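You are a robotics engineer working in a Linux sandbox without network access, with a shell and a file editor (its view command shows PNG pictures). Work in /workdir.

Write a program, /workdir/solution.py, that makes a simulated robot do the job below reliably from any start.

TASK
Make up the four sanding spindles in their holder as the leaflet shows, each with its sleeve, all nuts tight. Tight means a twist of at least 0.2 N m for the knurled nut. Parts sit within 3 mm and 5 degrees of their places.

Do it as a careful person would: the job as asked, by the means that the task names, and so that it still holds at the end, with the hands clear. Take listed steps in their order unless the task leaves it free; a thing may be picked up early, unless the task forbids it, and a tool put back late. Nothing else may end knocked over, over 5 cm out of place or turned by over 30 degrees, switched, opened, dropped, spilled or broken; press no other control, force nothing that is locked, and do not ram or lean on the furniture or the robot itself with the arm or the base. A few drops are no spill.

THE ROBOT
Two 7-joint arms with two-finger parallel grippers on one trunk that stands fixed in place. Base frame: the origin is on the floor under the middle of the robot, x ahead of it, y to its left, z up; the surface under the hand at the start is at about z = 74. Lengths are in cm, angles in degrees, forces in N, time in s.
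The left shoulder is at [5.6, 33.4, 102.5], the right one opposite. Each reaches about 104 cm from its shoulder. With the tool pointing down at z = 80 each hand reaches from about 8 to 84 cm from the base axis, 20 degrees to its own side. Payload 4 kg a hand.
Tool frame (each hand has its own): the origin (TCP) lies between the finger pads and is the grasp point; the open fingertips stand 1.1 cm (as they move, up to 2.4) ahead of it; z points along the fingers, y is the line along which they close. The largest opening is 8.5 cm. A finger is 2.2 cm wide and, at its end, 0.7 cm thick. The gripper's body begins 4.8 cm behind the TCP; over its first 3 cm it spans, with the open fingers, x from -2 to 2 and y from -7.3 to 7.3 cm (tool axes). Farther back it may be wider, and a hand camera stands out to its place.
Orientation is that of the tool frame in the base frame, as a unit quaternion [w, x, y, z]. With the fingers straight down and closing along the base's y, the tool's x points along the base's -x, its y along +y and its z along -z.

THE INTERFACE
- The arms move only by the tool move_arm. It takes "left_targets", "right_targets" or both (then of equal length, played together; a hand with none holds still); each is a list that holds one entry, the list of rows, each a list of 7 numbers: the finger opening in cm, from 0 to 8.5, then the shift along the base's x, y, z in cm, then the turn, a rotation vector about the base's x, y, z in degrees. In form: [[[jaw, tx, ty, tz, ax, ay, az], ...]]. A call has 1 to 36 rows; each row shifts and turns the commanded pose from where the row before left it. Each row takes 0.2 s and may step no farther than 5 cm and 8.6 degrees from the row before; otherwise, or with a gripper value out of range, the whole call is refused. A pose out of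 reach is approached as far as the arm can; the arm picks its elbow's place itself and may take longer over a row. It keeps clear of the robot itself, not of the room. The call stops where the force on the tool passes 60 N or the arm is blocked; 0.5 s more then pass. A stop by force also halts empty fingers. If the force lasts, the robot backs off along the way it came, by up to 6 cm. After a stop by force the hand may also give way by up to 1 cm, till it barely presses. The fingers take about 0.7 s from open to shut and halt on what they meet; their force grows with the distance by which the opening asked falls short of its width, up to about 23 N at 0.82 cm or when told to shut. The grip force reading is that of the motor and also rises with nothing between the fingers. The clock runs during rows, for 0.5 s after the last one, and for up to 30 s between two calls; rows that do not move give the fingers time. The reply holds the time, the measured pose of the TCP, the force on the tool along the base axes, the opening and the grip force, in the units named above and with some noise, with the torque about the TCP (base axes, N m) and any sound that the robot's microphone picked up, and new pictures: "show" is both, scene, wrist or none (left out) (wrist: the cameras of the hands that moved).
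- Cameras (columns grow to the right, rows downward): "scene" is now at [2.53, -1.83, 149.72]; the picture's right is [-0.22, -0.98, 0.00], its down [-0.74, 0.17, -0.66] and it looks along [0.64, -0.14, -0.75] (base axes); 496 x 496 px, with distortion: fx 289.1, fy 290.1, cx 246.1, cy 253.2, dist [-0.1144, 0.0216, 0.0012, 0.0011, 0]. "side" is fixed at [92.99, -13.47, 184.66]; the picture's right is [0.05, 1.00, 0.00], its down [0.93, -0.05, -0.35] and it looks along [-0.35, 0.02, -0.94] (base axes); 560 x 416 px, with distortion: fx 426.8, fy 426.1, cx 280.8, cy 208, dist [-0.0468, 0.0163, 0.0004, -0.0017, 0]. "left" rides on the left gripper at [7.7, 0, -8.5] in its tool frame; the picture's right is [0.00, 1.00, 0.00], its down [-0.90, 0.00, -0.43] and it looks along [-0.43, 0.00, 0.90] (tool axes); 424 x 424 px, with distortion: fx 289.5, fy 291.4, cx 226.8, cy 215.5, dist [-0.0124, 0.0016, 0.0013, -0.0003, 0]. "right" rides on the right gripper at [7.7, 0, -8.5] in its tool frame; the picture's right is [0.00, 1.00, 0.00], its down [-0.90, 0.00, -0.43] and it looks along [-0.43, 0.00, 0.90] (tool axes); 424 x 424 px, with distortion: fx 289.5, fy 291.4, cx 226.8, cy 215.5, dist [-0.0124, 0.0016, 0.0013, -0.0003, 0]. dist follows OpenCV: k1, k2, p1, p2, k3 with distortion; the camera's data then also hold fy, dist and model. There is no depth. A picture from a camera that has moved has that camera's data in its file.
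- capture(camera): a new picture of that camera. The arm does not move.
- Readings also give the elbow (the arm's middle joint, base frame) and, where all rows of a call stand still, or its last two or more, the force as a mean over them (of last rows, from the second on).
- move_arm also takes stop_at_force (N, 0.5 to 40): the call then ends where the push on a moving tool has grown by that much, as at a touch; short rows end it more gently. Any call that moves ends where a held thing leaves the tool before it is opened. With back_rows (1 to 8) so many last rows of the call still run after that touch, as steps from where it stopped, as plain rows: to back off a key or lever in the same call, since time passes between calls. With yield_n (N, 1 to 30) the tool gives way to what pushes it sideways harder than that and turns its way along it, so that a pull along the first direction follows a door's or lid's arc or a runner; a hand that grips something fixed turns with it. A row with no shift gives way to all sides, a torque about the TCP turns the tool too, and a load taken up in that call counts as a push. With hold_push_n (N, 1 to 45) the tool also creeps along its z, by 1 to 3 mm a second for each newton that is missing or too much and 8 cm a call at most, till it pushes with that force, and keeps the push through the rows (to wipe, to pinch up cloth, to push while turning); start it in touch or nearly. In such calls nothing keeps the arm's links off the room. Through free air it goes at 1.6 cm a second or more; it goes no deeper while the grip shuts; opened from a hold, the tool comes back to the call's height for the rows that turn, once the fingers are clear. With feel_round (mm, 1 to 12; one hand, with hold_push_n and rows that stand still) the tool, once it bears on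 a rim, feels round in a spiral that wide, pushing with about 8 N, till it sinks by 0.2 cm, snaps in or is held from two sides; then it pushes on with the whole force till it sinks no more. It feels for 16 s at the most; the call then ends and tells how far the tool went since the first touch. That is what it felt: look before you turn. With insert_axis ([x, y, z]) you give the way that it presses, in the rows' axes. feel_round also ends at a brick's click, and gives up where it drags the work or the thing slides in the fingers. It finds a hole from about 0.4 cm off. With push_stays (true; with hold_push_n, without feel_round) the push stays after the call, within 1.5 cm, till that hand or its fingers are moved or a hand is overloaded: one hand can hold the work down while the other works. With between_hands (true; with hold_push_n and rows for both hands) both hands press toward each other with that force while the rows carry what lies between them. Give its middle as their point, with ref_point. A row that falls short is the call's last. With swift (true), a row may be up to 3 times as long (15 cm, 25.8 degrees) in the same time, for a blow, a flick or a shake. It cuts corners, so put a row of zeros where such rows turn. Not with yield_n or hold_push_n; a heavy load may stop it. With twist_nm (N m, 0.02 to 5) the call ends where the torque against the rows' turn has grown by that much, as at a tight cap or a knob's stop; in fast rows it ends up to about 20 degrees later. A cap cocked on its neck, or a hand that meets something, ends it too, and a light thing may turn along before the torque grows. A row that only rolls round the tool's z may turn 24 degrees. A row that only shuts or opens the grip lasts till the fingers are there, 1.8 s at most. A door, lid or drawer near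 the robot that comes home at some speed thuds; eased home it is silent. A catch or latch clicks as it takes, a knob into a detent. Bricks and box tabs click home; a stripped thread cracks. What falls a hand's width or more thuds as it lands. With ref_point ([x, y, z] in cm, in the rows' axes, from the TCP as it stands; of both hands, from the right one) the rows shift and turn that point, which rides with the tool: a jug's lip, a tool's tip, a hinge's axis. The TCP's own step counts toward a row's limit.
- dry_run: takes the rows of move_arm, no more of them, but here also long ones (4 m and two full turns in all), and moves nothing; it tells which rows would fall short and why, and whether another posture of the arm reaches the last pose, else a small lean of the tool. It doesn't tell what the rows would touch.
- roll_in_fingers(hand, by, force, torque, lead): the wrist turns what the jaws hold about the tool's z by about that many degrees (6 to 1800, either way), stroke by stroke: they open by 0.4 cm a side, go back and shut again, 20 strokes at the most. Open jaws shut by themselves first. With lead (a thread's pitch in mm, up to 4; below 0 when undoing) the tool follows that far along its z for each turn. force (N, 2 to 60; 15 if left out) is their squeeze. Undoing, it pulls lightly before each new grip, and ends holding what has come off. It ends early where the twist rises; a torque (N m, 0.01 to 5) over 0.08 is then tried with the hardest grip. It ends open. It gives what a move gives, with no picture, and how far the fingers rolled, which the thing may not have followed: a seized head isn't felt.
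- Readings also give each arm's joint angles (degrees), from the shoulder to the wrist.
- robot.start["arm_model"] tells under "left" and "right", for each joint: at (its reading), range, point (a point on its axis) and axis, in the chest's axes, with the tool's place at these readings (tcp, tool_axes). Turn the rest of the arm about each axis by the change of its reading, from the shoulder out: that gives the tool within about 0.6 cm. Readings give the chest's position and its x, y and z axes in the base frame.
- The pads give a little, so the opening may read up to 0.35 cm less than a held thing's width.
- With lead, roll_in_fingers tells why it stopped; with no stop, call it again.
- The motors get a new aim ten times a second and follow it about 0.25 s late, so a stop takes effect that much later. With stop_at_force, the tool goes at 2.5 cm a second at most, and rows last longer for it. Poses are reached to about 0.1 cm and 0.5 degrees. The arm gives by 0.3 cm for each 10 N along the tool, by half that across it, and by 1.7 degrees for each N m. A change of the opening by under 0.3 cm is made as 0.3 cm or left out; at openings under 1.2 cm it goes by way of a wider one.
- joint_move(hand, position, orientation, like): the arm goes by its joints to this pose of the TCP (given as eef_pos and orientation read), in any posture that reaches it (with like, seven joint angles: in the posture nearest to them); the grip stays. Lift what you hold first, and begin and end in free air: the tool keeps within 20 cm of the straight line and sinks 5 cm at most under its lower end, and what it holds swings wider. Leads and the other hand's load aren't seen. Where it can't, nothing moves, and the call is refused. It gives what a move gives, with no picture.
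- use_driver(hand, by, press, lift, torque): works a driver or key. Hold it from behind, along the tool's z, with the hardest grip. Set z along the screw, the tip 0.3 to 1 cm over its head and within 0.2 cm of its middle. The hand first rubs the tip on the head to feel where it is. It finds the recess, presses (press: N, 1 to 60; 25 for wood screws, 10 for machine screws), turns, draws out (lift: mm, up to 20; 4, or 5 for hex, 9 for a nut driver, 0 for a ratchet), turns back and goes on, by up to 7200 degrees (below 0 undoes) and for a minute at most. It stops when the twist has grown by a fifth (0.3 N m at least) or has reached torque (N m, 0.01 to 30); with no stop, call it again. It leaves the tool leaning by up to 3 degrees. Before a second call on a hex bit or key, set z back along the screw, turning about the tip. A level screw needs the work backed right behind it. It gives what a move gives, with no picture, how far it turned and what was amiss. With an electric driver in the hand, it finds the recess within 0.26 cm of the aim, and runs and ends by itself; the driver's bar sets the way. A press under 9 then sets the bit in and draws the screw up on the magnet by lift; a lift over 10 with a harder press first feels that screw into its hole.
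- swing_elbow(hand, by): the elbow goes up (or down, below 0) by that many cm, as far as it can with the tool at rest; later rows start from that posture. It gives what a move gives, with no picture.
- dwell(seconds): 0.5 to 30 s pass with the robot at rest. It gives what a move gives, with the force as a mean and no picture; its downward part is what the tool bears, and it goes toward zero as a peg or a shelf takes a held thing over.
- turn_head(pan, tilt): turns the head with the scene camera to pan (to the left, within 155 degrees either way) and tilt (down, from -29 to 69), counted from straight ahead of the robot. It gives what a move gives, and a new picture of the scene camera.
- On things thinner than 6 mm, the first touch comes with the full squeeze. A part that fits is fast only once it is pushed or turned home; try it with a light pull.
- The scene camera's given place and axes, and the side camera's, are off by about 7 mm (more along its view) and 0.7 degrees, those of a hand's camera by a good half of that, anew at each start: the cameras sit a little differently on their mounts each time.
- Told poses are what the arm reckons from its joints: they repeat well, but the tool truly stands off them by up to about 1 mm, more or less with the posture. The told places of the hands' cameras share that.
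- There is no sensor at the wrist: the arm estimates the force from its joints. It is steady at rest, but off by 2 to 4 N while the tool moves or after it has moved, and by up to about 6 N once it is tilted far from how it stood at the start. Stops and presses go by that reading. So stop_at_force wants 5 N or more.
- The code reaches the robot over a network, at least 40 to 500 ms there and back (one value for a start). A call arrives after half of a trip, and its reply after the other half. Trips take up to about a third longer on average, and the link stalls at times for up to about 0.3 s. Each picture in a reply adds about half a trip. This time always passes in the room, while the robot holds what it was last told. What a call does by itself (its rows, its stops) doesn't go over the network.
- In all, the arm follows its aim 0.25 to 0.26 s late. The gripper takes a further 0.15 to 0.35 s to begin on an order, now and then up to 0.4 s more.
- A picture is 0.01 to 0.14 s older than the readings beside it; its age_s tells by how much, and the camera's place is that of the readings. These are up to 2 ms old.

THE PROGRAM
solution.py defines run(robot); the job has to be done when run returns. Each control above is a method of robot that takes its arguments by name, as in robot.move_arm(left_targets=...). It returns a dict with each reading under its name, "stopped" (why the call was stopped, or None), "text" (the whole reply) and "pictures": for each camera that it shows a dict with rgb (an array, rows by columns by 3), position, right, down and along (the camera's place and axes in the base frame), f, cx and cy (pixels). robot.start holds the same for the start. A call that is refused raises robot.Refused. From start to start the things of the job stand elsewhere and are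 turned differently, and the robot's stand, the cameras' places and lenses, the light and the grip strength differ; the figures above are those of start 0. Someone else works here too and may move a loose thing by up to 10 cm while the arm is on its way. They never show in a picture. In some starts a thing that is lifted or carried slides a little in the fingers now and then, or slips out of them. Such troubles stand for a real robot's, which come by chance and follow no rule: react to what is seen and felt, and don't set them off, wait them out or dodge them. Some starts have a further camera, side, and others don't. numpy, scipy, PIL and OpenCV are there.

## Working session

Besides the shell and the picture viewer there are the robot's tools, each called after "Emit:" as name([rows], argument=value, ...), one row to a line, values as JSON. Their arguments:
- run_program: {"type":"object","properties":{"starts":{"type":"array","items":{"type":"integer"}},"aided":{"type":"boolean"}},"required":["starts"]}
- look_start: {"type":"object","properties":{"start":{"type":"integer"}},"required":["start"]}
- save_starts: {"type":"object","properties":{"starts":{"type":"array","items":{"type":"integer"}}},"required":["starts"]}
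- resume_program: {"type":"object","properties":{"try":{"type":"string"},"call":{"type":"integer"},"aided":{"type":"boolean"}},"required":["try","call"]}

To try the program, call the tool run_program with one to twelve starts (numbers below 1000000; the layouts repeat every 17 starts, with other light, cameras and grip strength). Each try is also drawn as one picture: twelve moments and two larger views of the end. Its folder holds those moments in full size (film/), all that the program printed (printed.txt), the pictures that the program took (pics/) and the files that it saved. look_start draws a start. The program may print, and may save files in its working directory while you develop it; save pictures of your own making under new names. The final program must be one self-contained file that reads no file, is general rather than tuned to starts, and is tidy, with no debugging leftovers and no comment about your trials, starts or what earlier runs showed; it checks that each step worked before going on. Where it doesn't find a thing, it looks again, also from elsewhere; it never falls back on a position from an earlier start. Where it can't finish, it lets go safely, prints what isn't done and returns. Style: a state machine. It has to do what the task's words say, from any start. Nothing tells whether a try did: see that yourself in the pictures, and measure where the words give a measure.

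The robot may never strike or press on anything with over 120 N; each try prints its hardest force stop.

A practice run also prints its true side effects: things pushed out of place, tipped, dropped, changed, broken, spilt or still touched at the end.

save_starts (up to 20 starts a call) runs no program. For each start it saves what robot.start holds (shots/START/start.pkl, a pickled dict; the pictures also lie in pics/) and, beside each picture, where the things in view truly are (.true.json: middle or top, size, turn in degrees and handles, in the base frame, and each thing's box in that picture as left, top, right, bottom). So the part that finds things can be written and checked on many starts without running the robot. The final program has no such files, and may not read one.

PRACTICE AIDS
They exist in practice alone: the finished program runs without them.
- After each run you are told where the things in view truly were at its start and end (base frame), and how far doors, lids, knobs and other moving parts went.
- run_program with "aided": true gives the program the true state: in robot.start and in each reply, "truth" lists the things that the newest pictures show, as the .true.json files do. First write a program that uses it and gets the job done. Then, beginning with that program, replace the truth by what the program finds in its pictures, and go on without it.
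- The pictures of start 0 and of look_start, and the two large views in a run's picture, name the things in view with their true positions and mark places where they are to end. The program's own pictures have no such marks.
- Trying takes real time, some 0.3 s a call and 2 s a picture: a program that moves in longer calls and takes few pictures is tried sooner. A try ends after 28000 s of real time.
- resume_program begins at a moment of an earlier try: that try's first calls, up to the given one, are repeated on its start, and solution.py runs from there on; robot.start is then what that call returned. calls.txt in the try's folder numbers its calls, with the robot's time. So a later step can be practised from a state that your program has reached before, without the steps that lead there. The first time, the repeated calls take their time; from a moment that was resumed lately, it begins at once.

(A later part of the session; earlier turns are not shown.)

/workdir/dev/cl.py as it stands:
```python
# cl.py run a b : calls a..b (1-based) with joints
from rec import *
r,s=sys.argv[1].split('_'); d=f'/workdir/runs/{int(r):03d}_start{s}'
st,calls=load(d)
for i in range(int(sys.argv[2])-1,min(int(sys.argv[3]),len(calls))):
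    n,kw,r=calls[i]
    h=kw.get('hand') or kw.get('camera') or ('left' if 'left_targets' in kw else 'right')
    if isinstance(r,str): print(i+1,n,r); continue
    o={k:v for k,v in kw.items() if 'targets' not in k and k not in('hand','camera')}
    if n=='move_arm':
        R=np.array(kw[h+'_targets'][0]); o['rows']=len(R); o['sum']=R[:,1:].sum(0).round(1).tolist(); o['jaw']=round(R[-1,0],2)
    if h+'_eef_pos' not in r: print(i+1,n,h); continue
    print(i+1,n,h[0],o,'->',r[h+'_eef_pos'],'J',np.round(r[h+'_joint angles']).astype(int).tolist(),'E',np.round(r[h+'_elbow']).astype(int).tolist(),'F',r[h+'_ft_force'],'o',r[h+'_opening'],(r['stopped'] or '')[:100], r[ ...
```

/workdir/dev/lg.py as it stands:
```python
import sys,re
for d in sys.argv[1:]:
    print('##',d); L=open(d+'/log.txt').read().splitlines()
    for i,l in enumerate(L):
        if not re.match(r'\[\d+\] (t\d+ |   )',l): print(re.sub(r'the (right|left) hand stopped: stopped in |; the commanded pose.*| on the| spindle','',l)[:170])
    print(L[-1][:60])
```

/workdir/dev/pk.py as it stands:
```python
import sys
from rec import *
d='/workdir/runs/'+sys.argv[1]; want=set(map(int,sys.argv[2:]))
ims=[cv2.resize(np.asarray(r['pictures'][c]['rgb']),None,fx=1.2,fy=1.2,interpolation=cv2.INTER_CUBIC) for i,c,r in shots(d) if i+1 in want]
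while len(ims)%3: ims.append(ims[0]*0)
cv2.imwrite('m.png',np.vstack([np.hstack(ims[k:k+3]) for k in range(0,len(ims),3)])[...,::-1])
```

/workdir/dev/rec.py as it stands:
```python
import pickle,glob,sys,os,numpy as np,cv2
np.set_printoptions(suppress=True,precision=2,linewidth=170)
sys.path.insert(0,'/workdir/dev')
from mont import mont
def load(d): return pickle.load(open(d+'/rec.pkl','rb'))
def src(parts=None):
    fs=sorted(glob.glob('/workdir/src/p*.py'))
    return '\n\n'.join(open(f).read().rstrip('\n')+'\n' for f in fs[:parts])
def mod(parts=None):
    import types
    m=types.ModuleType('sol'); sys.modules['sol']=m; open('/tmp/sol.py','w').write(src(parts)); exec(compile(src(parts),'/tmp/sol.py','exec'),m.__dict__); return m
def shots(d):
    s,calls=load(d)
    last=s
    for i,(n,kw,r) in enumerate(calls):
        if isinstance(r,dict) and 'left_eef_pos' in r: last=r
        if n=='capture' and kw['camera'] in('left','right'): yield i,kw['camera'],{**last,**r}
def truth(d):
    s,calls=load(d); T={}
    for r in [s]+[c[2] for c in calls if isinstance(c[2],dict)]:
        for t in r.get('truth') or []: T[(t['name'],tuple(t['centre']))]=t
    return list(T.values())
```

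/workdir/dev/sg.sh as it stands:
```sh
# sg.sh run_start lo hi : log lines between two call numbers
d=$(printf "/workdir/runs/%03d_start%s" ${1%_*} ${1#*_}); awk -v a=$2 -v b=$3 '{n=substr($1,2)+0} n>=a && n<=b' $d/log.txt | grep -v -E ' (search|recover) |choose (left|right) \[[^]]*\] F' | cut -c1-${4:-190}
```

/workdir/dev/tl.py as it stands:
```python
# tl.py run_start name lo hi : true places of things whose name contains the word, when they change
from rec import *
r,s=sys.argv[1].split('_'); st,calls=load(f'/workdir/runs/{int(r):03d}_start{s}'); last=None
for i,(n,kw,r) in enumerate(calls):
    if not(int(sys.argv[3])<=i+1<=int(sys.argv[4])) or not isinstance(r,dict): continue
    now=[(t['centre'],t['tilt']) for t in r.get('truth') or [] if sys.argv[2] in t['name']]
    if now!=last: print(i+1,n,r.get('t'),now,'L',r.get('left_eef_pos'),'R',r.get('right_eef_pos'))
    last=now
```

Emit:
run_program(starts=[2,4,7,9,12,13], aided=true)

```text
start 2: the program ran to its end; ended at 1220 s after 753 calls; force stops 0; side effects: none; picture: runs/030_start2/film.png
truly, at the start (base frame, cm): thin sanding sleeve middle [63.2, 16.5, 76.5], turned 164.0 degrees; small sanding sleeve middle [72.0, -60.8, 76.5], turned 137.0 degrees; small rubber drum middle [61.3, -55.9, 76.5], turned -83.0 degrees; small washer middle [52.4, 21.2, 76.3], turned -98.0 degrees; medium sanding sleeve middle [34.2, -28.5, 76.5], turned 112.0 degrees; medium rubber drum middle [50.4, -61.0, 76.5], turned 3.0 degrees; medium washer middle [51.6, 15.4, 76.3], turned -98.0 degrees; large sanding sleeve middle [44.5, -19.9, 76.5], turned -70.0 degrees; large rubber drum middle [57.3, -40.5, 76.5], turned 19.0 degrees; large washer middle [53.3, 27.4, 76.3], turned -98.0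 degrees; knurled nut middle [32.2, -7.1, 74.7], turned -83.0 degrees; knurled nut middle [59.2, -0.2, 74.7], turned 133.0 degrees; knurled nut middle [64.6, -1.2, 74.7], turned 114.0 degrees; knurled nut middle [33.0, 12.8, 74.7], turned 23.0 degrees; washer stand middle [52.1, 19.0, 75.4], turned -98.0 degrees
truly, at the end (base frame, cm): thin sanding sleeve middle [71.6, 34.8, 76.5], turned 157.0 degrees; small sanding sleeve middle [72.0, -60.8, 76.5], turned 137.0 degrees; small rubber drum middle [61.3, -55.9, 76.5], turned -83.0 degrees; small washer middle [52.8, -13.9, 82.2], turned -124.0 degrees; medium sanding sleeve middle [34.2, -28.5, 76.5], turned 112.0 degrees; medium rubber drum middle [50.4, -61.0, 76.5], turned 3.0 degrees; medium washer middle [52.8, -22.0, 82.2], turned -3.0 degrees; large sanding sleeve middle [42.4, -13.7, 76.5], turned -63.0 degrees; large rubber drum middle [57.3, -40.5, 76.5], turned 19.0 degrees; large washer middle [55.8, 32.6, 74.1], turned 7.0 degrees; knurled nut middle [32.2, -7.1, 74.7], turned -83.0 degrees; knurled nut middle [59.2, -0.2, 74.7], turned 133.0 degrees; knurled nut middle [64.6, -1.2, 74.7], turned 114.0 degrees; knurled nut middle [33.0, 12.8, 74.7], turned 23.0 degrees; washer stand middle [61.6, 33.7, 75.6], turned 31.0 degrees

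start 4: the program ran to its end; ended at 2237 s after 1319 calls; force stops 0; side effects: none; picture: runs/030_start4/film.png
truly, at the start (base frame, cm): thin sanding sleeve middle [48.2, 0.6, 76.5], turned -34.0 degrees; small sanding sleeve middle [70.7, -49.3, 76.5], turned 69.0 degrees; small rubber drum middle [80.5, -59.2, 76.5], turned 99.0 degrees; small washer middle [61.3, 15.7, 76.3], turned -113.0 degrees; medium sanding sleeve middle [69.2, -28.3, 76.5], turned -70.0 degrees; medium rubber drum middle [50.7, -44.2, 76.5], turned 51.0 degrees; medium washer middle [59.0, 10.3, 76.3], turned -113.0 degrees; large sanding sleeve middle [49.0, -30.2, 76.5], turned 150.0 degrees; large rubber drum middle [39.5, -45.8, 76.5], turned -6.0 degrees; large washer middle [63.7, 21.5, 76.3], turned -113.0 degrees; knurled nut middle [51.6, -11.4, 74.7], turned 47.0 degrees; knurled nut middle [46.2, -14.7, 74.7], turned 98.0 degrees; knurled nut middle [71.4, 23.7, 74.7], turned 74.0 degrees; knurled nut middle [70.5, 10.6, 74.7], turned -86.0 degrees; washer stand middle [60.4, 13.7, 75.4], turned -113.0 degrees; leaflet middle [87.3, -24.5, 87.3], turned -98.0 degrees
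truly, at the end (base frame, cm): thin sanding sleeve middle [48.2, 0.6, 76.5], turned -34.0 degrees; small sanding sleeve middle [70.7, -49.3, 76.5], turned 69.0 degrees; small rubber drum middle [80.5, -59.2, 76.5], turned 99.0 degrees; small washer middle [62.8, -19.0, 82.3], turned 131.0 degrees; medium sanding sleeve middle [69.2, -28.3, 76.5], turned -70.0 degrees; medium rubber drum middle [50.7, -44.2, 76.5], turned 51.0 degrees; medium washer middle [62.8, -26.9, 82.2], turned 88.0 degrees; large sanding sleeve middle [49.0, -30.2, 76.5], turned 150.0 degrees; large rubber drum middle [39.5, -45.8, 76.5], turned -6.0 degrees; large washer middle [62.8, -35.8, 82.2], turned 134.0 degrees; knurled nut middle [51.6, -11.4, 74.7], turned 47.0 degrees; knurled nut middle [46.2, -14.7, 74.7], turned 98.0 degrees; knurled nut middle [71.4, 23.7, 74.7], turned 74.0 degrees; knurled nut middle [70.5, 10.6, 74.7], turned -86.0 degrees; washer stand middle [59.0, 13.8, 75.4], turned -117.0 degrees

start 7: the program ran to its end; ended at 1020 s after 636 calls; force stops 0; side effects: none; picture: runs/030_start7/film.png
truly, at the start (base frame, cm): thin sanding sleeve middle [53.8, -20.5, 76.5], turned 160.0 degrees; small sanding sleeve middle [42.1, -34.0, 76.5], turned -92.0 degrees; small rubber drum middle [53.4, -47.0, 76.5], turned -136.0 degrees; small washer middle [66.0, 10.1, 76.3], turned -93.0 degrees; medium sanding sleeve middle [51.1, -61.3, 76.5], turned -33.0 degrees; medium rubber drum middle [57.1, -72.2, 76.5], turned 152.0 degrees; medium washer middle [65.8, 4.3, 76.3], turned -93.0 degrees; large sanding sleeve middle [71.6, -20.1, 76.5], turned 163.0 degrees; large rubber drum middle [75.6, -46.7, 76.5], turned 171.0 degrees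; large washer middle [66.3, 16.4, 76.3], turned -93.0 degrees; knurled nut middle [76.1, -11.0, 74.7], turned 91.0 degrees; knurled nut middle [50.8, 10.9, 74.7], turned 58.0 degrees; knurled nut middle [72.7, 6.2, 74.7], turned -160.0 degrees; knurled nut middle [76.5, -2.8, 74.7], turned -114.0 degrees; washer stand middle [65.9, 7.9, 75.4], turned -93.0 degrees
truly, at the end (base frame, cm): thin sanding sleeve middle [53.8, -20.5, 76.5], turned 160.0 degrees; small sanding sleeve middle [42.1, -34.0, 76.5], turned -92.0 degrees; small rubber drum middle [53.4, -47.0, 76.5], turned -136.0 degrees; small washer middle [62.8, -19.0, 82.2], turned -161.0 degrees; medium sanding sleeve middle [51.1, -61.3, 76.5], turned -33.0 degrees; medium rubber drum middle [57.1, -72.2, 76.5], turned 152.0 degrees; medium washer middle [62.8, -27.0, 82.3], turned 94.0 degrees; large sanding sleeve middle [71.6, -20.1, 76.5], turned 163.0 degrees; large rubber drum middle [75.6, -46.7, 76.5], turned 171.0 degrees; large washer middle [62.8, -35.7, 82.2], turned -70.0 degrees; knurled nut middle [76.1, -11.0, 74.7], turned 91.0 degrees; knurled nut middle [50.8, 10.9, 74.7], turned 58.0 degrees; knurled nut middle [72.7, 6.2, 74.7], turned -160.0 degrees; knurled nut middle [76.5, -2.8, 74.7], turned -114.0 degrees; washer stand middle [65.4, 7.2, 75.4], turned -93.0 degrees

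start 9: the program ran to its end; ended at 1740 s after 1037 calls; force stops 0; side effects: none; picture: runs/030_start9/film.png
truly, at the start (base frame, cm): thin sanding sleeve middle [76.2, 0.6, 76.5], turned 128.0 degrees; small sanding sleeve middle [36.9, -67.8, 76.5], turned 74.0 degrees; small rubber drum middle [67.1, -48.3, 76.5], turned 144.0 degrees; small washer middle [57.4, 7.9, 76.3], turned -112.0 degrees; medium sanding sleeve middle [75.4, -63.5, 76.5], turned 162.0 degrees; medium rubber drum middle [51.9, -57.9, 76.5], turned -42.0 degrees; medium washer middle [55.3, 2.5, 76.3], turned -112.0 degrees; large sanding sleeve middle [50.8, -41.6, 76.5], turned 9.0 degrees; large rubber drum middle [42.3, -23.6, 76.5], turned 60.0 degrees; large washer middle [59.8, 13.7, 76.3], turned -112.0 degrees; knurled nut middle [72.0, 13.7, 74.7], turned 110.0 degrees; knurled nut middle [43.5, -2.6, 74.7], turned -115.0 degrees; knurled nut middle [65.9, -17.8, 74.7], turned 4.0 degrees; knurled nut middle [39.0, 11.8, 74.7], turned 111.0 degrees; washer stand middle [56.6, 5.8, 75.4], turned -112.0 degrees; leaflet middle [84.7, -27.5, 87.3], turned -90.0 degrees
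truly, at the end (base frame, cm): thin sanding sleeve middle [76.2, 0.6, 76.5], turned 128.0 degrees; small sanding sleeve middle [36.9, -67.8, 76.5], turned 74.0 degrees; small rubber drum middle [67.1, -48.3, 76.5], turned 144.0 degrees; small washer middle [57.8, -23.9, 82.2], turned -106.0 degrees; medium sanding sleeve middle [75.4, -63.5, 76.5], turned 162.0 degrees; medium rubber drum middle [51.9, -57.9, 76.5], turned -42.0 degrees; medium washer middle [57.8, -31.9, 82.2], turned -58.0 degrees; large sanding sleeve middle [50.8, -41.6, 76.5], turned 9.0 degrees; large rubber drum middle [42.3, -23.6, 76.5], turned 60.0 degrees; large washer middle [59.8, 14.4, 76.3], turned -112.0 degrees; knurled nut middle [72.0, 13.7, 74.7], turned 110.0 degrees; knurled nut middle [43.5, -2.6, 74.7], turned -115.0 degrees; knurled nut middle [65.9, -17.8, 74.7], turned 4.0 degrees; knurled nut middle [39.0, 11.8, 74.7], turned 111.0 degrees; washer stand middle [56.8, 6.4, 75.4], turned -110.0 degrees

start 12: the program ran to its end; ended at 3309 s after 1738 calls; force stops 0; side effects: none; picture: runs/030_start12/film.png
truly, at the start (base frame, cm): thin sanding sleeve middle [73.1, 1.4, 76.5], turned -75.0 degrees; small sanding sleeve middle [57.5, -75.0, 76.5], turned -177.0 degrees; small rubber drum middle [69.8, -65.2, 76.5], turned -78.0 degrees; small washer middle [66.0, 10.4, 76.3], turned -89.0 degrees; medium sanding sleeve middle [72.7, -44.6, 76.5], turned 94.0 degrees; medium rubber drum middle [48.6, -46.5, 76.5], turned 134.0 degrees; medium washer middle [66.1, 4.6, 76.3], turned -89.0 degrees; large sanding sleeve middle [73.2, -24.9, 76.5], turned -177.0 degrees; large rubber drum middle [58.3, -58.6, 76.5], turned 97.0 degrees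; large washer middle [65.9, 16.7, 76.3], turned -89.0 degrees; knurled nut middle [60.4, 8.2, 74.7], turned -179.0 degrees; knurled nut middle [74.2, -5.7, 74.7], turned 97.0 degrees; knurled nut middle [38.8, -9.7, 74.7], turned -172.0 degrees; knurled nut middle [52.2, -13.8, 74.7], turned -101.0 degrees; washer stand middle [66.0, 8.2, 75.4], turned -89.0 degrees
truly, at the end (base frame, cm): thin sanding sleeve middle [73.1, 1.4, 76.5], turned -75.0 degrees; small sanding sleeve middle [57.5, -75.0, 76.5], turned -177.0 degrees; small rubber drum middle [69.8, -65.2, 76.5], turned -78.0 degrees; small washer middle [62.8, -23.9, 82.3], turned -46.0 degrees; medium sanding sleeve middle [72.7, -44.6, 76.5], turned 94.0 degrees; medium rubber drum middle [48.6, -46.5, 76.5], turned 134.0 degrees; medium washer middle [62.1, 4.8, 74.1], turned 12.0 degrees; large sanding sleeve middle [73.2, -24.9, 76.5], turned -177.0 degrees; large rubber drum middle [58.3, -58.6, 76.5], turned 97.0 degrees; large washer middle [62.8, -40.7, 82.2], turned 121.0 degrees; knurled nut middle [60.4, 8.2, 74.7], turned -179.0 degrees; knurled nut middle [74.2, -5.7, 74.7], turned 97.0 degrees; knurled nut middle [38.8, -9.7, 74.7], turned -172.0 degrees; knurled nut middle [52.2, -13.8, 74.7], turned -101.0 degrees; washer stand middle [66.3, 8.5, 75.4], turned -88.0 degrees

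start 13: the program ran to its end; ended at 921 s after 593 calls; force stops 0; side effects: none; picture: runs/030_start13/film.png
truly, at the start (base frame, cm): thin sanding sleeve middle [62.0, -11.2, 76.5], turned 58.0 degrees; small sanding sleeve middle [30.2, -22.8, 76.5], turned -160.0 degrees; small rubber drum middle [70.6, -36.5, 76.5], turned 91.0 degrees; small washer middle [46.0, 17.4, 76.3], turned -97.0 degrees; medium sanding sleeve middle [57.8, -49.5, 76.5], turned -10.0 degrees; medium rubber drum middle [42.8, -47.0, 76.5], turned 3.0 degrees; medium washer middle [45.3, 11.7, 76.3], turned -97.0 degrees; large sanding sleeve middle [67.3, -28.8, 76.5], turned 138.0 degrees; large rubber drum middle [59.0, -66.2, 76.5], turned 104.0 degrees; large washer middle [46.7, 23.7, 76.3], turned -97.0 degrees; knurled nut middle [63.2, 12.7, 74.7], turned -112.0 degrees; knurled nut middle [46.9, -20.7, 74.7], turned 43.0 degrees; knurled nut middle [35.0, 16.8, 74.7], turned 89.0 degrees; knurled nut middle [66.5, 34.1, 74.7], turned 158.0 degrees; washer stand middle [45.8, 15.2, 75.4], turned -97.0 degrees
truly, at the end (base frame, cm): thin sanding sleeve middle [62.0, -11.2, 76.5], turned 58.0 degrees; small sanding sleeve middle [30.2, -22.8, 76.5], turned -160.0 degrees; small rubber drum middle [70.6, -36.5, 76.5], turned 91.0 degrees; small washer middle [52.8, -9.0, 82.2], turned -118.0 degrees; medium sanding sleeve middle [57.8, -49.5, 76.5], turned -10.0 degrees; medium rubber drum middle [42.8, -47.0, 76.5], turned 3.0 degrees; medium washer middle [45.1, 11.6, 76.3], turned -97.0 degrees; large sanding sleeve middle [67.3, -28.8, 76.5], turned 138.0 degrees; large rubber drum middle [59.0, -66.2, 76.5], turned 104.0 degrees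; large washer middle [46.6, 23.6, 76.3], turned -97.0 degrees; knurled nut middle [63.2, 12.7, 74.7], turned -112.0 degrees; knurled nut middle [46.9, -20.7, 74.7], turned 43.0 degrees; knurled nut middle [35.0, 16.8, 74.7], turned 89.0 degrees; knurled nut middle [66.5, 34.1, 74.7], turned 158.0 degrees; washer stand middle [45.6, 15.2, 75.4], turned -97.0 degrees
```

```bash
cd /workdir; python3 dev/lg.py runs/030* | cut -c1-150 | awk '/^##/{n=0} {n++; if(n<48) print}'
```

```text
## runs/030_start12
[85] small washer small: DROP over [-0.2  1.2  8.1] -> [-0.2  2.4  1.1] tilt 0
[112] small washer small: DROP over [-2.4  0.7  5.9] -> [-2.3  0.6  1.1] tilt 0
[129] small washer small: the part is not as it was seen
[159] small washer small: DROP over [0.4 0.4 8.3] -> [1.4 1.9 1.1] tilt 180
[188] small washer small: DROP over [-1.9 -0.8  6.6] -> [-1.8 -0.8  1.1] tilt 180
[235] small washer small: row 10 (right hand): the held thing left the tool
[258] small washer small: the part does not sit in the fingers as it should
[262] small washer small: row 6 (right hand): the held thing left the tool
[314] medium washer medium: DROP over [-2.3  3.   7.7] -> [-2.1  3.2  1.1] tilt 0
[338] medium washer medium: the fingers shut to 2.64 cm, not part
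[369] medium washer medium: DROP over [1.3 0.2 8.5] -> [4.1 0.3 0.7] tilt 18
[383] medium washer medium: the part is not as it was seen
[402] medium washer medium: the fingers shut to 2.64 cm, not part
[416] medium washer medium: something is in the fingers' way
[438] medium washer medium: the fingers shut to 2.64 cm, not part
[462] medium washer medium: the part is not as it was seen
[480] medium washer medium: something is in the fingers' way
[496] medium washer medium: something is in the fingers' way
[515] medium washer medium: the fingers shut to 2.64 cm, not part
[539] medium washer medium: the fingers shut to 0.00 cm, not part
[573] medium washer medium: DROP over [0.1 0.5 5.1] -> [-3.5  0.1  0.1] tilt 0
[613] medium washer medium: the part is not as it was seen
[659] medium washer medium: the fingers shut to 2.64 cm, not part
[702] medium washer medium: the part is not as it was seen
[744] medium washer medium: the part is not as it was seen
[783] medium washer medium: the part is not as it was seen
[827] medium washer medium: the part is not as it was seen
[871] medium washer medium: the part is not as it was seen
[928] medium washer medium: found no such part within reach
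[948] large washer large: DROP over [-1.9 -2.3  5.4] -> [-2.  -2.6  1.1] tilt 0
[978] large washer large: DROP over [2.1 2.5 8. ] -> [2.1 2.6 1.1] tilt 0
[994] large washer large: the part is not as it was seen
[998] large washer large: the part is not as it was seen
[1019] large washer large: row 10 (left hand): the held thing left the tool
[1043] large washer large: the part does not sit in the fingers as it should
[1046] large washer large: row 4 (left hand): the held thing left the tool
[1071] large washer large: the fingers shut to 3.48 cm, not part
[1089] large washer large: the part is not as it was seen
[1156] medium washer medium: the part is not as it was seen
[1195] medium washer medium: the part is not as it was seen
[1236] medium washer medium: the part is not as it was seen
[1279] medium washer medium: the part is not as it was seen
[1321] medium washer medium: something is in the fingers' way
[1363] medium washer medium: the part is not as it was seen
[1403] medium washer medium: the part is not as it was seen
[1443] medium washer medium: the part is not as it was seen
## runs/030_start13
[88] small washer small: DROP over [0.8 2.5 8.9] -> [1.6 1.4 1.1] tilt 0
[120] small washer small: DROP over [ 0.5 -0.6  8.2] -> [ 0.3 -2.6  1.1] tilt 180
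[143] small washer small: the part does not sit in the fingers as it should
[150] small washer small: DROP over [0.5 2.7 4.8] -> [0.4 2.5 1.1] tilt 180
[179] small washer small: DROP over [-2.3 -1.7  7.5] -> [-2.2 -1.6  1.1] tilt 180
[230] small washer small: the part does not sit in the fingers as it should
[254] small washer small: the part does not sit in the fingers as it should
[278] small washer small: the part does not sit in the fingers as it should
[302] small washer small: the part does not sit in the fingers as it should
[326] small washer small: the part does not sit in the fingers as it should
[350] small washer small: the part does not sit in the fingers as it should
[374] small washer small: the part does not sit in the fingers as it should
[398] small washer small: the part does not sit in the fingers as it should
[422] small washer small: the part does not sit in the fingers as it should
[446] small washer small: the part does not sit in the fingers as it should
[467] small washer small: row 2 (right hand): the held thing left the tool
[491] small washer small: the part does not sit in the fingers as it should
[515] small washer small: the part does not sit in the fingers as it should
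[539] small washer small: the part does not sit in the fingers as it should
[563] small washer small: the part does not sit in the fingers as it should
[587] small washer small: the part does not sit in the fingers as it should
[587] Not done: small washer small; medium washer medium; large washer large
[593] t921 finish right [ 32.9  -56.05 102.01] F[1.3, -0.4, 
## runs/030_start2
[89] small washer small: DROP over [ 1.4 -1.9  3.7] -> [ 1.4 -1.8  1.1] tilt 0
[119] small washer small: DROP over [-1.6 -2.6  8.5] -> [-1.7 -2.6  1.1] tilt 0
[149] small washer small: DROP over [-0.8 -3.   7.7] -> [-0.9 -3.   1.1] tilt 0
[206] small washer small: DROP over [-1.  -0.6  3.5] -> [-1.7 -0.8  1.1] tilt 0
[229] small washer small: the fingers shut to 1.32 cm, not part
[250] small washer small: row 6 (left hand): the force tool changed by as much as was asked
[330] medium washer medium: DROP over [ 2.2 -3.4  4.8] -> [ 3.1 -2.4  0.8] tilt 22
[344] medium washer medium: the part is not as it was seen
[365] medium washer medium: the fingers shut to 2.60 cm, not part
[380] medium washer medium: the part is not as it was seen
[400] medium washer medium: the fingers shut to 2.60 cm, not part
[419] medium washer medium: the part is not as it was seen
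[444] medium washer medium: the fingers shut to 2.60 cm, not part
[494] medium washer medium: the part does not sit in the fingers as it should
[546] large washer large: DROP over [ 1.  -1.9  3.7] -> [ 3.1 -2.9  0.8] tilt 17
[560] large washer large: the part is not as it was seen
[582] large washer large: the fingers shut to 3.84 cm, not part
[599] large washer large: the part is not as it was seen
[626] large washer large: DROP over [1.7 3.3 5.6] -> [1.5 3.3 0.9] tilt 19
[657] large washer large: DROP over [-1.3  0.6  8.2] -> [2.1 5.2 0.1] tilt 0
[710] large washer large: found no such part within reach
[752] large washer large: found no such part within reach
[752] Not done: large washer large
[753] t1220 finish right [ 32.98 -56.06 101.98] F[0.9, -0.6,
## runs/030_start4
[87] small washer small: DROP over [-1.  -0.1  7. ] -> [-1.1 -0.2  2. ] tilt 52
[118] small washer small: DROP over [-0.4 -2.   8.1] -> [-0.4 -2.   1.1] tilt 0
[150] small washer small: DROP over [ 0.7 -0.1  5.3] -> [ 3.2 -0.6  0.7] tilt 149
[186] small washer small: the part is not as it was seen
[236] small washer small: the part is not as it was seen
[264] small washer small: the part is not as it was seen
[311] small washer small: the fingers shut to 1.28 cm, not part
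[340] small washer small: DROP over [ 2.4 -0.7  4.3] -> [ 2.9 -0.9  0.7] tilt 150
[367] small washer small: the part is not as it was seen
[384] small washer small: the part is not as it was seen
[409] small washer small: the part is not as it was seen
[459] small washer small: the part is not as it was seen
[478] small washer small: the part is not as it was seen
[520] small washer small: found no such part within reach
[539] medium washer medium: DROP over [ 0.4 -3.   5.3] -> [ 0.8 -3.   1.1] tilt 0
[573] medium washer medium: DROP over [-1.1 -3.5  4.2] -> [-1.  -3.4  1.1] tilt 0
[607] medium washer medium: DROP over [0.  1.8 6.6] -> [-0.1  1.9  1.8] tilt 21
[626] medium washer medium: the part is not as it was seen
[637] medium washer medium: the fingers shut to 3.40 cm, not part
[672] medium washer medium: DROP over [-0.5  2.1  8.3] -> [-0.5  2.3  1.7] tilt 20
[689] medium washer medium: the part is not as it was seen
[726] medium washer medium: the part does not sit in the fingers as it should
[780] large washer large: DROP over [-2.4 -3.9  5.7] -> [-2.3 -3.4  2.1] tilt 23
[796] large washer large: the part is not as it was seen
[808] large washer large: the fingers shut to 3.84 cm, not part
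[849] large washer large: the part is not as it was seen
[896] large washer large: the part is not as it was seen
[941] large washer large: the part is not as it was seen
[1001] large washer large: DROP over [ 1.9 -4.   6.8] -> [ 2.3 -4.   0.7] tilt 14
[1020] large washer large: the part is not as it was seen
[1049] large washer large: DROP over [1.2 2.  6.6] -> [3.2 5.1 0.1] tilt 0
[1075] large washer large: the fingers shut to 0.00 cm, not part
[1106] large washer large: DROP over [2.4 3.  6.5] -> [2.6 3.6 0.9] tilt 17
[1121] large washer large: the part is not as it was seen
[1128] large washer large: the part is not as it was seen
[1146] large washer large: the part is not as it was seen
[1169] large washer large: the fingers shut to 3.84 cm, not part
[1241] small washer small: the fingers shut to 0.00 cm, not part
[1289] small washer small: row 9 (right hand): the held thing left the tool
[1317] All fours are made up; twists felt at the nuts:  N m.
[1319] t2237 finish right [ 33.02 -56.03 102.06] F[1.5, 0.6,
## runs/030_start7
[91] small washer small: DROP over [0.8 0.5 8.2] -> [1.7 1.4 1.2] tilt 0
[121] small washer small: DROP over [-0.5  2.7  7.9] -> [-0.2  2.6  1.2] tilt 0
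[134] small washer small: something is in the fingers' way
[152] small washer small: DROP over [-1.2  0.3  3.9] -> [-1.2  0.4  1.9] tilt 37
[181] small washer small: DROP over [-2.2  3.9  5.9] -> [-2.8  4.1  0.8] tilt 31
[255] medium washer medium: DROP over [-0.4 -3.7  4.8] -> [-0.4 -3.3  1.2] tilt 0
[285] medium washer medium: DROP over [ 0.6 -3.7  8.7] -> [ 0.8 -3.7  1.2] tilt 0
[301] medium washer medium: the part is not as it was seen
[322] medium washer medium: DROP over [-0.1  3.4  5.8] -> [0.  3.4 1.2] tilt 0
[350] medium washer medium: DROP over [-0.5 -1.2  6. ] -> [-0.5 -1.6  1.9] tilt 22
[363] medium washer medium: the part is not as it was seen
[375] medium washer medium: the fingers shut to 2.65 cm, not part
[448] large washer large: DROP over [ 1.4 -3.4  6.2] -> [ 1.4 -3.5  1.2] tilt 0
[477] large washer large: DROP over [2.1 1.3 6. ] -> [4.9 2.1 0.8] tilt 13
[492] large washer large: the part is not as it was seen
[497] large washer large: the part is not as it was seen
[511] large washer large: the part is not as it was seen
[533] large washer large: the part does not sit in the fingers as it should
[541] large washer large: DROP over [-0.7  3.6  7.1] -> [-1.   4.5  0.9] tilt 15
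[569] large washer large: DROP over [ 1.3 -2.7  3.9] -> [ 1.3 -2.7  1.9] tilt 15
[586] large washer large: the part is not as it was seen
[598] large washer large: the part does not sit in the fingers as it should
[635] All fours are made up; twists felt at the nuts:  N m.
[636] t1020 finish right [ 33.09 -55.98 101.97] F[0.1, -1.0,
## runs/030_start9
[86] small washer small: DROP over [ 0.9 -3.6  6.2] -> [ 1.1 -3.5  1.1] tilt 0
[118] small washer small: DROP over [-0.3 -3.1  5.2] -> [-0.2 -3.3  1.1] tilt 0
[144] small washer small: the fingers shut to 1.36 cm, not part
[176] small washer small: DROP over [-1.   2.8  8.5] -> [-0.9  2.8  1.1] tilt 0
[201] small washer small: row 10 (right hand): the held thing left the tool
[227] small washer small: row 5 (left hand): the held thing left the tool
[243] small washer small: the part is not as it was seen
[253] small washer small: something is in the fingers' way
[309] small washer small: the fingers shut to 1.32 cm, not part
[335] small washer small: the fingers shut to 1.32 cm, not part
[384] small washer small: the part does not sit in the fingers as it should
[408] small washer small: the part does not sit in the fingers as it should
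[432] small washer small: the part does not sit in the fingers as it should
[483] medium washer medium: DROP over [ 0.6 -1.9  8.9] -> [ 0.8 -2.4  1.1] tilt 0
[516] medium washer medium: DROP over [-1.7 -0.1  6.8] -> [-3.   0.9  0.9] tilt 23
[540] medium washer medium: the fingers shut to 2.59 cm, not part
[562] medium washer medium: the fingers shut to 2.56 cm, not part
[590] medium washer medium: the fingers shut to 0.00 cm, not part
[617] medium washer medium: the fingers shut to 0.00 cm, not part
[652] medium washer medium: DROP over [2.  3.8 5.5] -> [1.9 3.5 2.1] tilt 33
[685] medium washer medium: DROP over [-2.1 -3.8  4.6] -> [-2.1 -3.8  1.1] tilt 0
[703] medium washer medium: the part does not sit in the fingers as it should
[727] medium washer medium: the part does not sit in the fingers as it should
[752] medium washer medium: the part does not sit in the fingers as it should
[777] medium washer medium: the part does not sit in the fingers as it should
[802] medium washer medium: the part does not sit in the fingers as it should
[807] medium washer medium: row 3 (right hand): the held thing left the tool
[828] medium washer medium: row 6 (right hand): the held thing left the tool
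[853] medium washer medium: the part does not sit in the fingers as it should
[866] medium washer medium: the part is not as it was seen
[884] medium washer medium: the fingers shut to 0.00 cm, not part
[932] medium washer medium: the part does not sit in the fingers as it should
[934] medium washer medium: row 14 (right hand): the held thing left the tool
[957] medium washer medium: the part does not sit in the fingers as it should
[982] medium washer medium: the part does not sit in the fingers as it should
[1007] medium washer medium: the part does not sit in the fingers as it should
[1032] medium washer medium: the part does not sit in the fingers as it should
[1032] Not done: medium washer medium; large washer large
[1037] t1740 finish right [ 33.1  -55.94 101.95] F[1.1, 0.6,
```

```bash
cd /workdir; sh dev/sg.sh 30_13 195 260 | cut -c1-170; echo; sh dev/sg.sh 30_2 425 720 | cut -c1-170 | grep -v "sees \[\]" | head -90
```

```text
[200] t314 measure_held [43.63 15.93 75.02] d[-0.06  0.08  0.  ] tilt 0.0 g-0.07 s0.95 v0.70 o2.28 gf37.4
[200] t314 grasp left [43.65 15.88 77.38] F[-0.8, -0.8, 2.3] foot 1.00
[208]    let go at 0.05 F[-1.8, -0.5, 0.5]
[210] t334 set_down left [39.01 -9.97 91.04] F[-0.7, -0.3, -1.4]
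[210] t334 choose right [38.99 -9.97 74.02] w165 l0 c0.0
[217]    sees ['[ 39.02 -10.03  74.17] t0 y0 s1.00']
[219]    sees ['[ 38.95 -10.12  74.17] t0 y0 s1.00']
[219] t349 approach right [ 39.01 -10.06  79.03] F[1.2, -0.1, 1.1]
[226] t358 measure_held [ 38.87 -10.09  74.02] d[-0.03 -0.08  0.  ] tilt 0.0 g-0.10 s0.98 v0.76 o2.35 gf40.4
[226] t358 grasp right [ 38.91 -10.09  76.41] F[1.0, 0.2, 1.1] foot 0.00
[230] small washer on the small spindle: the part does not sit in the fingers as it should
[237]    let go at -0.00 F[0.1, -0.3, 0.6]
[239] t381 set_down right [ 38.96 -10.    91.03] F[1.8, -0.6, -0.4]
[239] t381 choose right [39.   -9.99 74.02] w165 l0 c0.0
[241]    sees ['[39.07 -9.89 74.17] t0 y0 s1.00']
[243]    sees ['[39.05 -9.96 74.17] t0 y0 s0.97']
[243] t385 approach right [39.05 -9.9  79.17] F[0.7, -0.6, 0.2]
[250] t395 measure_held [38.98 -9.97 74.02] d[-0.05 -0.04 -0.  ] tilt 0.0 g-0.10 s0.97 v0.76 o2.33 gf40.0
[250] t395 grasp right [39.03 -9.94 76.37] F[1.7, -1.0, 1.7] foot 0.00
[254] small washer on the small spindle: the part does not sit in the fingers as it should

[427]    sees ['[55.91 13.79 75.11] t0 y0 P s0.89']
[431]    sees ['[55.87 13.77 75.11] t0 y0 P s0.84']
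[431] t703 choose left [55.87 13.77 74.96] w245 l0 c5.4
[436]    sees ['[55.95 13.88 75.11] t0 y0 P s0.91']
[438] t715 approach left [55.99 13.92 80.  ] F[-1.5, -0.5, -0.2]
[444] medium washer on the medium spindle: the fingers shut to 2.60 cm, not on the part
[451]    sees ['[56.49 13.37 74.11] t0 y0 s0.81']
[454]    sees ['[56.46 13.35 74.11] t0 y0 s0.88']
[454] t739 choose right [56.46 13.35 73.96] w225 l0 c5.5
[459]    sees ['[56.3  13.31 74.11] t0 y0 s0.95']
[461]    sees ['[56.23 13.27 74.11] t0 y0 s0.95']
[461] t756 approach right [56.9  13.37 78.93] F[0.6, 0.4, -1.1]
[468] t768 measure_held [56.19 13.23 73.96] d[-0.03  0.04 -0.  ] tilt 0.0 g-0.08 s0.97 v0.82 o3.69 gf31.0
[468] t768 grasp right [56.86 13.2  76.28] F[1.0, 1.5, -0.6] foot -0.00
[476]    let go at -0.00 F[0.5, 0.3, 0.3]
[478] t790 set_down right [ 43.6  -44.2   90.97] F[1.0, 0.3, -0.6]
[478] t790 choose right [ 43.05 -43.99  73.96] w165 l0 c0.0
[480]    sees ['[ 43.14 -44.03  74.11] t0 y0 s1.00']
[482]    sees ['[ 43.09 -44.04  74.11] t0 y0 s0.96']
[482] t793 approach right [ 43.08 -44.03  79.07] F[1.0, -0.1, -0.9]
[489] t805 measure_held [ 43.02 -44.06  73.96] d[-0.07  0.02 -0.  ] tilt 0.0 g-0.07 s0.95 v0.76 o3.6 gf30.8
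[489] t805 grasp right [ 43.05 -44.05  76.3 ] F[1.8, 0.4, 0.8] foot 0.00
[494] medium washer on the medium spindle: the part does not sit in the fingers as it should
[501]    let go at -0.02 F[0.8, 0.6, 0.4]
[503] t832 set_down right [ 43.17 -44.04  91.03] F[0.0, -0.1, -0.9]
[503] t832 choose right [ 43.12 -44.01  73.96] w165 l0 c0.0
[505]    sees ['[ 43.23 -44.04  74.11] t0 y0 s0.99']
[507]    sees ['[ 43.17 -44.04  74.11] t0 y0 s0.95']
[507] t837 approach right [ 43.18 -44.03  79.14] F[0.1, 0.5, -0.2]
[514] t847 measure_held [ 43.14 -44.06  73.96] d[-0.03  0.03  0.  ] tilt 0.0 g-0.08 s0.95 v0.81 o3.69 gf30.8
[514] t847 grasp right [ 43.19 -44.07  76.28] F[0.1, 0.3, -1.2] foot 0.00
[519] t856 measure_held [ 52.77 -22.01  85.1 ] d[ 0.01 -0.02  0.04] tilt 0.4 g-0.06 s0.66 v0.80 o3.69 gf30.7
[524] t861 align right [ 52.77 -22.    86.42] F[0.2, 0.8, -1.7] foot 10.14
[526]    let go at 8.15 F[0.5, 0.3, 0.9]
[528] t870 fit right [ 52.81 -22.    90.94] F[-0.3, 0.1, -1.8]
[528] t870 next_step ===== large washer on the large spindle
[528] t870 choose left [53.74 27.26 76.16] w145 l0 c3.0
[531]    sees ['[53.86 27.29 76.31] t0 y0 s1.00']
[533]    sees ['[53.76 27.35 76.31] t0 y0 s0.79']
[533] t879 approach left [53.9  27.19 80.81] F[0.3, 1.0, -1.1]
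[540] t886 measure_held [53.69 27.36 76.16] d[-0.06  0.04  0.  ] tilt 0.0 g-0.05 s0.92 v0.78 o4.88 gf30.6
[540] t886 grasp left [53.75 27.32 78.07] F[1.0, -0.2, -0.4] foot 2.20
[546] large washer on the large spindle: DROP over [ 1.  -1.9  3.7] -> [ 3.1 -2.9  0.8] tilt 17
[554]    sees ['[57.   24.55 75.11] t0 y0 P s0.89']
[557]    sees ['[57.04 24.52 75.07] t19 y3 P s0.97']
[557] t910 choose left [56.99 24.52 74.93] w193 l0 c5.8
[560]    sees ['[56.72 24.53 74.11] t0 y0 s1.00']
[560] large washer on the large spindle: the part is not as it was seen
[564]    sees ['[56.9  24.43 74.11] t0 y0 s1.00']
[567]    sees ['[57.   24.56 75.11] t0 y0 P s0.95']
[571]    sees ['[57.01 24.53 75.11] t0 y0 P s0.94']
[571] t932 choose left [57.01 24.53 74.96] w105 l0 c5.8
[574]    sees ['[56.95 24.46 75.11] t0 y0 P s0.91']
[576] t938 approach left [56.92 24.47 79.65] F[-1.0, -0.6, -0.4]
[582] large washer on the large spindle: the fingers shut to 3.84 cm, not on the part
[591]    sees ['[57.84 24.46 75.11] t0 y0 P s0.86']
[595]    sees ['[57.81 24.43 75.11] t0 y0 P s0.86']
[595] t968 choose left [57.81 24.43 74.96] w275 l0 c6.0
[599]    sees ['[57.72 24.29 74.11] t0 y0 s0.72']
[599] large washer on the large spindle: the part is not as it was seen
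[602]    sees ['[57.7  24.32 74.11] t0 y0 s0.94']
[605]    sees ['[57.8  24.44 74.79] t16 y-5 P s0.97']
[609]    sees ['[57.79 24.42 74.72] t15 y-15 P s0.96']
[609] t989 choose left [57.75 24.43 74.57] w175 l0 c10.5
[612]    sees ['[57.79 24.42 74.73] t15 y-14 P s0.97']
[614]    sees ['[57.72 24.44 74.74] t14 y-9 P s0.99']
[614] t996 approach left [57.75 24.38 79.97] F[-2.0, -0.2, 0.4]
[620] t1006 measure_held [57.57 24.37 74.59] d[-0.1   0.08 -0.  ] tilt 14.3 g-0.00 s0.89 v0.71 o4.72 gf30.2
[620] t1006 grasp left [57.6  24.37 76.19] F[-0.3, -0.2, -0.8] foot 0.02
[626] large washer on the large spindle: DROP over [1.7 3.3 5.6] -> [1.5 3.3 0.9] tilt 19
[634]    sees ['[55.42 30.87 75.22] t23 y90 P s0.99']
[638]    sees ['[55.4  30.85 75.14] t23 y91 P s1.00']
[638] t1031 choose left [55.4  30.79 75.  ] w94 l0 c5.8
[641]    sees ['[55.37 30.78 75.14] t23 y88 P s0.96']
[643]    sees ['[55.36 30.79 75.12] t22 y83 P s0.91']
[643] t1037 approach left [55.45 30.8  80.66] F[-0.5, 0.0, -1.3]
[649] t1045 measure_held [55.37 30.83 74.98] d[-0.09  0.   -0.  ] tilt 22.4 g-0.00 s0.76 v0.79 o5.0 gf30.7
[649] t1045 grasp left [55.44 30.85 76.68] F[-0.5, 0.2, 3.5] foot 0.09
[657] large washer on the large spindle: DROP over [-1.3  0.6  8.2] -> [2.1 5.2 0.1] tilt 0
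[710] large washer on the large spindle: found no such part within reach
[710] t1142 next_step ===== None
[710] t1142 next_step ===== large washer on the large spindle
```

```bash
cd /workdir; python3 dev/tl.py 30_2 'stand' 0 760 | cut -c1-130 | awk '{k=$0; sub(/^[0-9]+ /,"",k); if(k!=p) print; p=k}' | head -40; python3 dev/tl.py 30_2 'thin sanding' 0 760 | cut -c1-130 | awk '{k=$0; sub(/^[0-9]+ /,"",k); if(k!=p) print; p=k}' | head; python3 dev/cl.py 30_2 643 662 | cut -c1-230
```

```text
1 move_arm 2.4 [([52.1, 19.0, 75.4], 0)] L [39.07, 24.12, 107.27] R [44.85, -10.29, 111.84]
112 move_arm 190.0 [([52.5, 19.0, 75.4], 0)] L [54.04, 19.54, 77.33] R [33.0, -55.97, 102.07]
142 move_arm 233.0 [([52.3, 19.0, 75.4], 0)] L [50.94, 18.65, 77.32] R [33.0, -55.97, 102.06]
198 move_arm 328.4 [([52.2, 19.0, 75.4], 0)] L [51.71, 18.22, 77.34] R [33.0, -55.95, 101.94]
229 move_arm 375.1 [([51.5, 19.6, 75.4], 0)] L [50.96, 20.57, 77.62] R [33.0, -55.95, 101.95]
365 move_arm 598.0 [([52.0, 19.9, 75.4], 0)] L [54.43, 13.74, 77.31] R [33.01, -55.9, 101.83]
366 move_arm 599.4 [([51.9, 19.9, 75.4], 0)] L [54.38, 13.75, 77.16] R [33.01, -55.89, 101.83]
400 move_arm 653.7 [([52.4, 19.3, 75.4], 0)] L [55.29, 14.09, 77.3] R [33.01, -55.9, 101.83]
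401 move_arm 655.0 [([52.2, 19.3, 75.4], 0)] L [55.2, 14.11, 77.14] R [33.01, -55.89, 101.83]
444 move_arm 725.3 [([52.8, 18.8, 75.4], 0)] L [55.99, 13.93, 77.31] R [33.01, -55.89, 101.83]
445 move_arm 726.8 [([52.5, 18.9, 75.4], 0)] L [55.93, 13.95, 77.16] R [33.01, -55.89, 101.83]
539 move_arm 886.1 [([52.5, 18.8, 75.4], 0)] L [53.75, 27.32, 78.07] R [32.95, -56.04, 101.97]
582 move_arm 948.3 [([52.9, 18.9, 75.4], 0)] L [56.98, 24.41, 77.18] R [32.94, -56.03, 101.97]
583 move_arm 950.0 [([52.7, 18.9, 75.4], 0)] L [56.87, 24.43, 76.96] R [32.95, -56.03, 101.97]
648 move_arm 1045.3 [([53.1, 18.7, 75.4], 0)] L [55.44, 30.85, 76.68] R [32.94, -56.03, 101.97]
650 move_arm 1048.2 [([53.4, 20.7, 82.9], 36)] L [55.45, 30.94, 90.87] R [32.95, -56.02, 101.97]
651 move_arm 1050.2 [([60.0, 21.8, 82.3], 38)] L [54.65, 30.1, 90.8] R [32.95, -56.03, 101.97]
652 move_arm 1052.3 [([63.0, 26.9, 82.3], 38)] L [53.73, 29.23, 90.81] R [32.95, -56.03, 101.97]
653 move_arm 1054.3 [([60.9, 33.2, 82.3], 38)] L [52.86, 28.51, 90.86] R [32.95, -56.02, 101.97]
654 move_arm 1055.7 [([62.3, 34.2, 78.8], 17)] L [52.81, 28.51, 83.69] R [32.95, -56.03, 101.97]
655 move_arm 1056.9 [([61.6, 33.7, 75.6], 1)] L [52.84, 28.52, 83.71] R [32.95, -56.03, 101.97]
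697 move_arm 1122.3 [] L [48.05, 1.87, 105.92] R [33.05, -56.05, 102.1]
699 move_arm 1125.6 [([61.6, 33.7, 75.6], 1)] L [58.06, 1.93, 105.87] R [33.05, -56.06, 102.1]
738 move_arm 1192.7 [] L [48.06, 1.79, 105.93] R [33.05, -55.91, 102.04]
740 move_arm 1196.7 [([61.6, 33.7, 75.6], 1)] L [58.01, 1.79, 106.04] R [33.05, -55.91, 102.03]
1 move_arm 2.4 [([63.2, 16.5, 76.5], 0)] L [39.07, 24.12, 107.27] R [44.85, -10.29, 111.84]
651 move_arm 1050.2 [([66.1, 18.3, 76.5], 1)] L [54.65, 30.1, 90.8] R [32.95, -56.03, 101.97]
652 move_arm 1052.3 [([71.4, 28.2, 76.5], 0)] L [53.73, 29.23, 90.81] R [32.95, -56.03, 101.97]
653 move_arm 1054.3 [([71.6, 34.8, 76.5], 0)] L [52.86, 28.51, 90.86] R [32.95, -56.02, 101.97]
643 capture left
644 move_arm l {'rows': 1, 'sum': [-0.0, 0.0, 0.0, 0.0, 0.0, -5.5], 'jaw': np.float64(6.5)} -> [55.43, 30.8, 80.76] J [-7, 42, -15, 94, 14, 45, 83] E [34, 37, 134] F [-0.9, 0.4, -0.5] o 6.52  
645 move_arm l {'stop_at_force': 9.0, 'rows': 7, 'sum': [0.0, 0.0, -3.4, -0.0, 0.0, 0.0], 'jaw': np.float64(6.5)} -> [55.41, 30.83, 77.34] J [-6, 46, -14, 96, 15, 41, 82] E [36, 37, 132] F [0.2, -1.0, -1.6] o 6.52  
646 move_arm l {'stop_at_force': 6.0, 'rows': 14, 'sum': [0.0, 0.0, -1.1, 0.0, 0.0, 0.0], 'jaw': np.float64(6.5)} -> [55.44, 30.85, 76.18] J [-6, 47, -14, 96, 16, 40, 82] E [36, 37, 131] F [0.1, -0.3, -1.3] o 6.52  
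647 move_arm l {'rows': 1, 'sum': [0.0, 0.0, 0.2, 0.0, -0.0, 0.0], 'jaw': np.float64(6.5)} -> [55.42, 30.83, 76.48] J [-6, 47, -14, 96, 16, 40, 82] E [36, 37, 132] F [-0.1, -0.9, -1.8] o 6.52  
648 move_arm l {'rows': 1, 'sum': [0.0, 0.0, 0.0, 0.0, 0.0, 0.0], 'jaw': np.float64(3.8)} -> [55.44, 30.85, 76.68] J [-6, 46, -14, 96, 15, 40, 82] E [36, 37, 132] F [-0.5, 0.2, 3.5] o 5.0  
649 capture left
650 move_arm l {'rows': 10, 'sum': [0.1, 0.1, 14.4, -0.0, 0.0, -0.0], 'jaw': np.float64(3.8)} -> [55.45, 30.94, 90.87] J [-9, 34, -18, 88, 12, 60, 85] E [29, 37, 137] F [-0.7, 1.6, -1.4] o 5.0  
651 move_arm l {'rows': 7, 'sum': [-0.9, -0.8, -0.1, 6.4, 1.6, 43.6], 'jaw': np.float64(3.8)} -> [54.65, 30.1, 90.8] J [4, 35, -5, 85, 8, 65, 42] E [30, 32, 137] F [0.9, 0.6, -1.0] o 5.0  
652 move_arm l {'rows': 7, 'sum': [-0.9, -0.9, 0.0, 3.4, 5.5, 43.6], 'jaw': np.float64(3.8)} -> [53.73, 29.23, 90.81] J [8, 40, 5, 77, -2, 77, 7] E [33, 30, 135] F [-0.3, 1.4, -0.9] o 5.0  
653 move_arm l {'rows': 7, 'sum': [-0.9, -0.9, 0.0, -1.3, 6.3, 43.6], 'jaw': np.float64(3.8)} -> [52.86, 28.51, 90.86] J [5, 41, 12, 76, -17, 82, -23] E [34, 31, 134] F [-0.2, 1.3, -0.6] o 5.0  
654 move_arm l {'rows': 3, 'sum': [0.0, -0.0, -7.1, -0.0, 0.0, -0.0], 'jaw': np.float64(3.8)} -> [52.81, 28.51, 83.69] J [4, 46, 10, 80, -18, 72, -21] E [37, 31, 131] F [-1.8, 0.8, -0.3] o 5.0  
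655 move_arm l {'rows': 1, 'sum': [0.0, 0.0, 0.0, 0.0, 0.0, 0.0], 'jaw': np.float64(7.0)} -> [52.84, 28.52, 83.71] J [4, 46, 10, 80, -18, 72, -21] E [37, 31, 131] F [-1.9, 0.9, -0.5] o 7.04  
656 dwell r {'seconds': 1.5} -> [32.95, -56.03, 101.97] J [-29, 8, 13, 103, -2, 70, 43] E [11, -37, 144] F [-0.9, 0.8, -1.2] o 5.16  
657 capture left
658 move_arm l {'rows': 1, 'sum': [0.0, 0.0, 0.0, 0.0, 0.0, 0.0], 'jaw': np.float64(7.0)} -> [52.84, 28.52, 83.7] J [4, 46, 10, 80, -18, 72, -21] E [37, 31, 131] F [-1.9, 0.9, -0.4] o 7.04  
659 move_arm l {'rows': 5, 'sum': [0.0, 0.0, 7.3, 0.1, 0.0, 0.0], 'jaw': np.float64(7.0)} -> [52.83, 28.49, 90.94] J [4, 41, 11, 76, -17, 82, -23] E [34, 31, 134] F [-0.7, 0.3, 1.2] o 7.04  
660 move_arm l {'rows': 7, 'sum': [0.0, 0.0, 5.0, 22.5, -19.7, 30.7], 'jaw': np.float64(8.5)} -> [52.83, 28.45, 95.97] J [30, 26, 27, 94, -2, 60, -69] E [22, 24, 140] F [-1.9, -0.6, -1.2] o 8.53  
661 capture left
662 move_arm l {'rows': 6, 'sum': [-0.0, -0.0, 0.0, 0.1, -0.0, -35.0], 'jaw': np.float64(8.5)} -> [52.8, 28.35, 95.99] J [22, 21, 17, 98, 0, 53, -36] E [20, 28, 142] F [-0.1, 0.3, -0.7] o 8.53  
```

```bash
cd /workdir/dev; grep -E "capture" ../runs/030_start2/calls.txt | awk '$1>635 && $1<720 {printf $1" "}'; python3 pk.py 030_start2 641 643 649 657 660 663 664 665 666 667 668
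```

```text
638 641 643 649 657 661 664 667 674 677 679 681 683 685 690 692 694 696 698 700 706 708 710 714 717 719 
```

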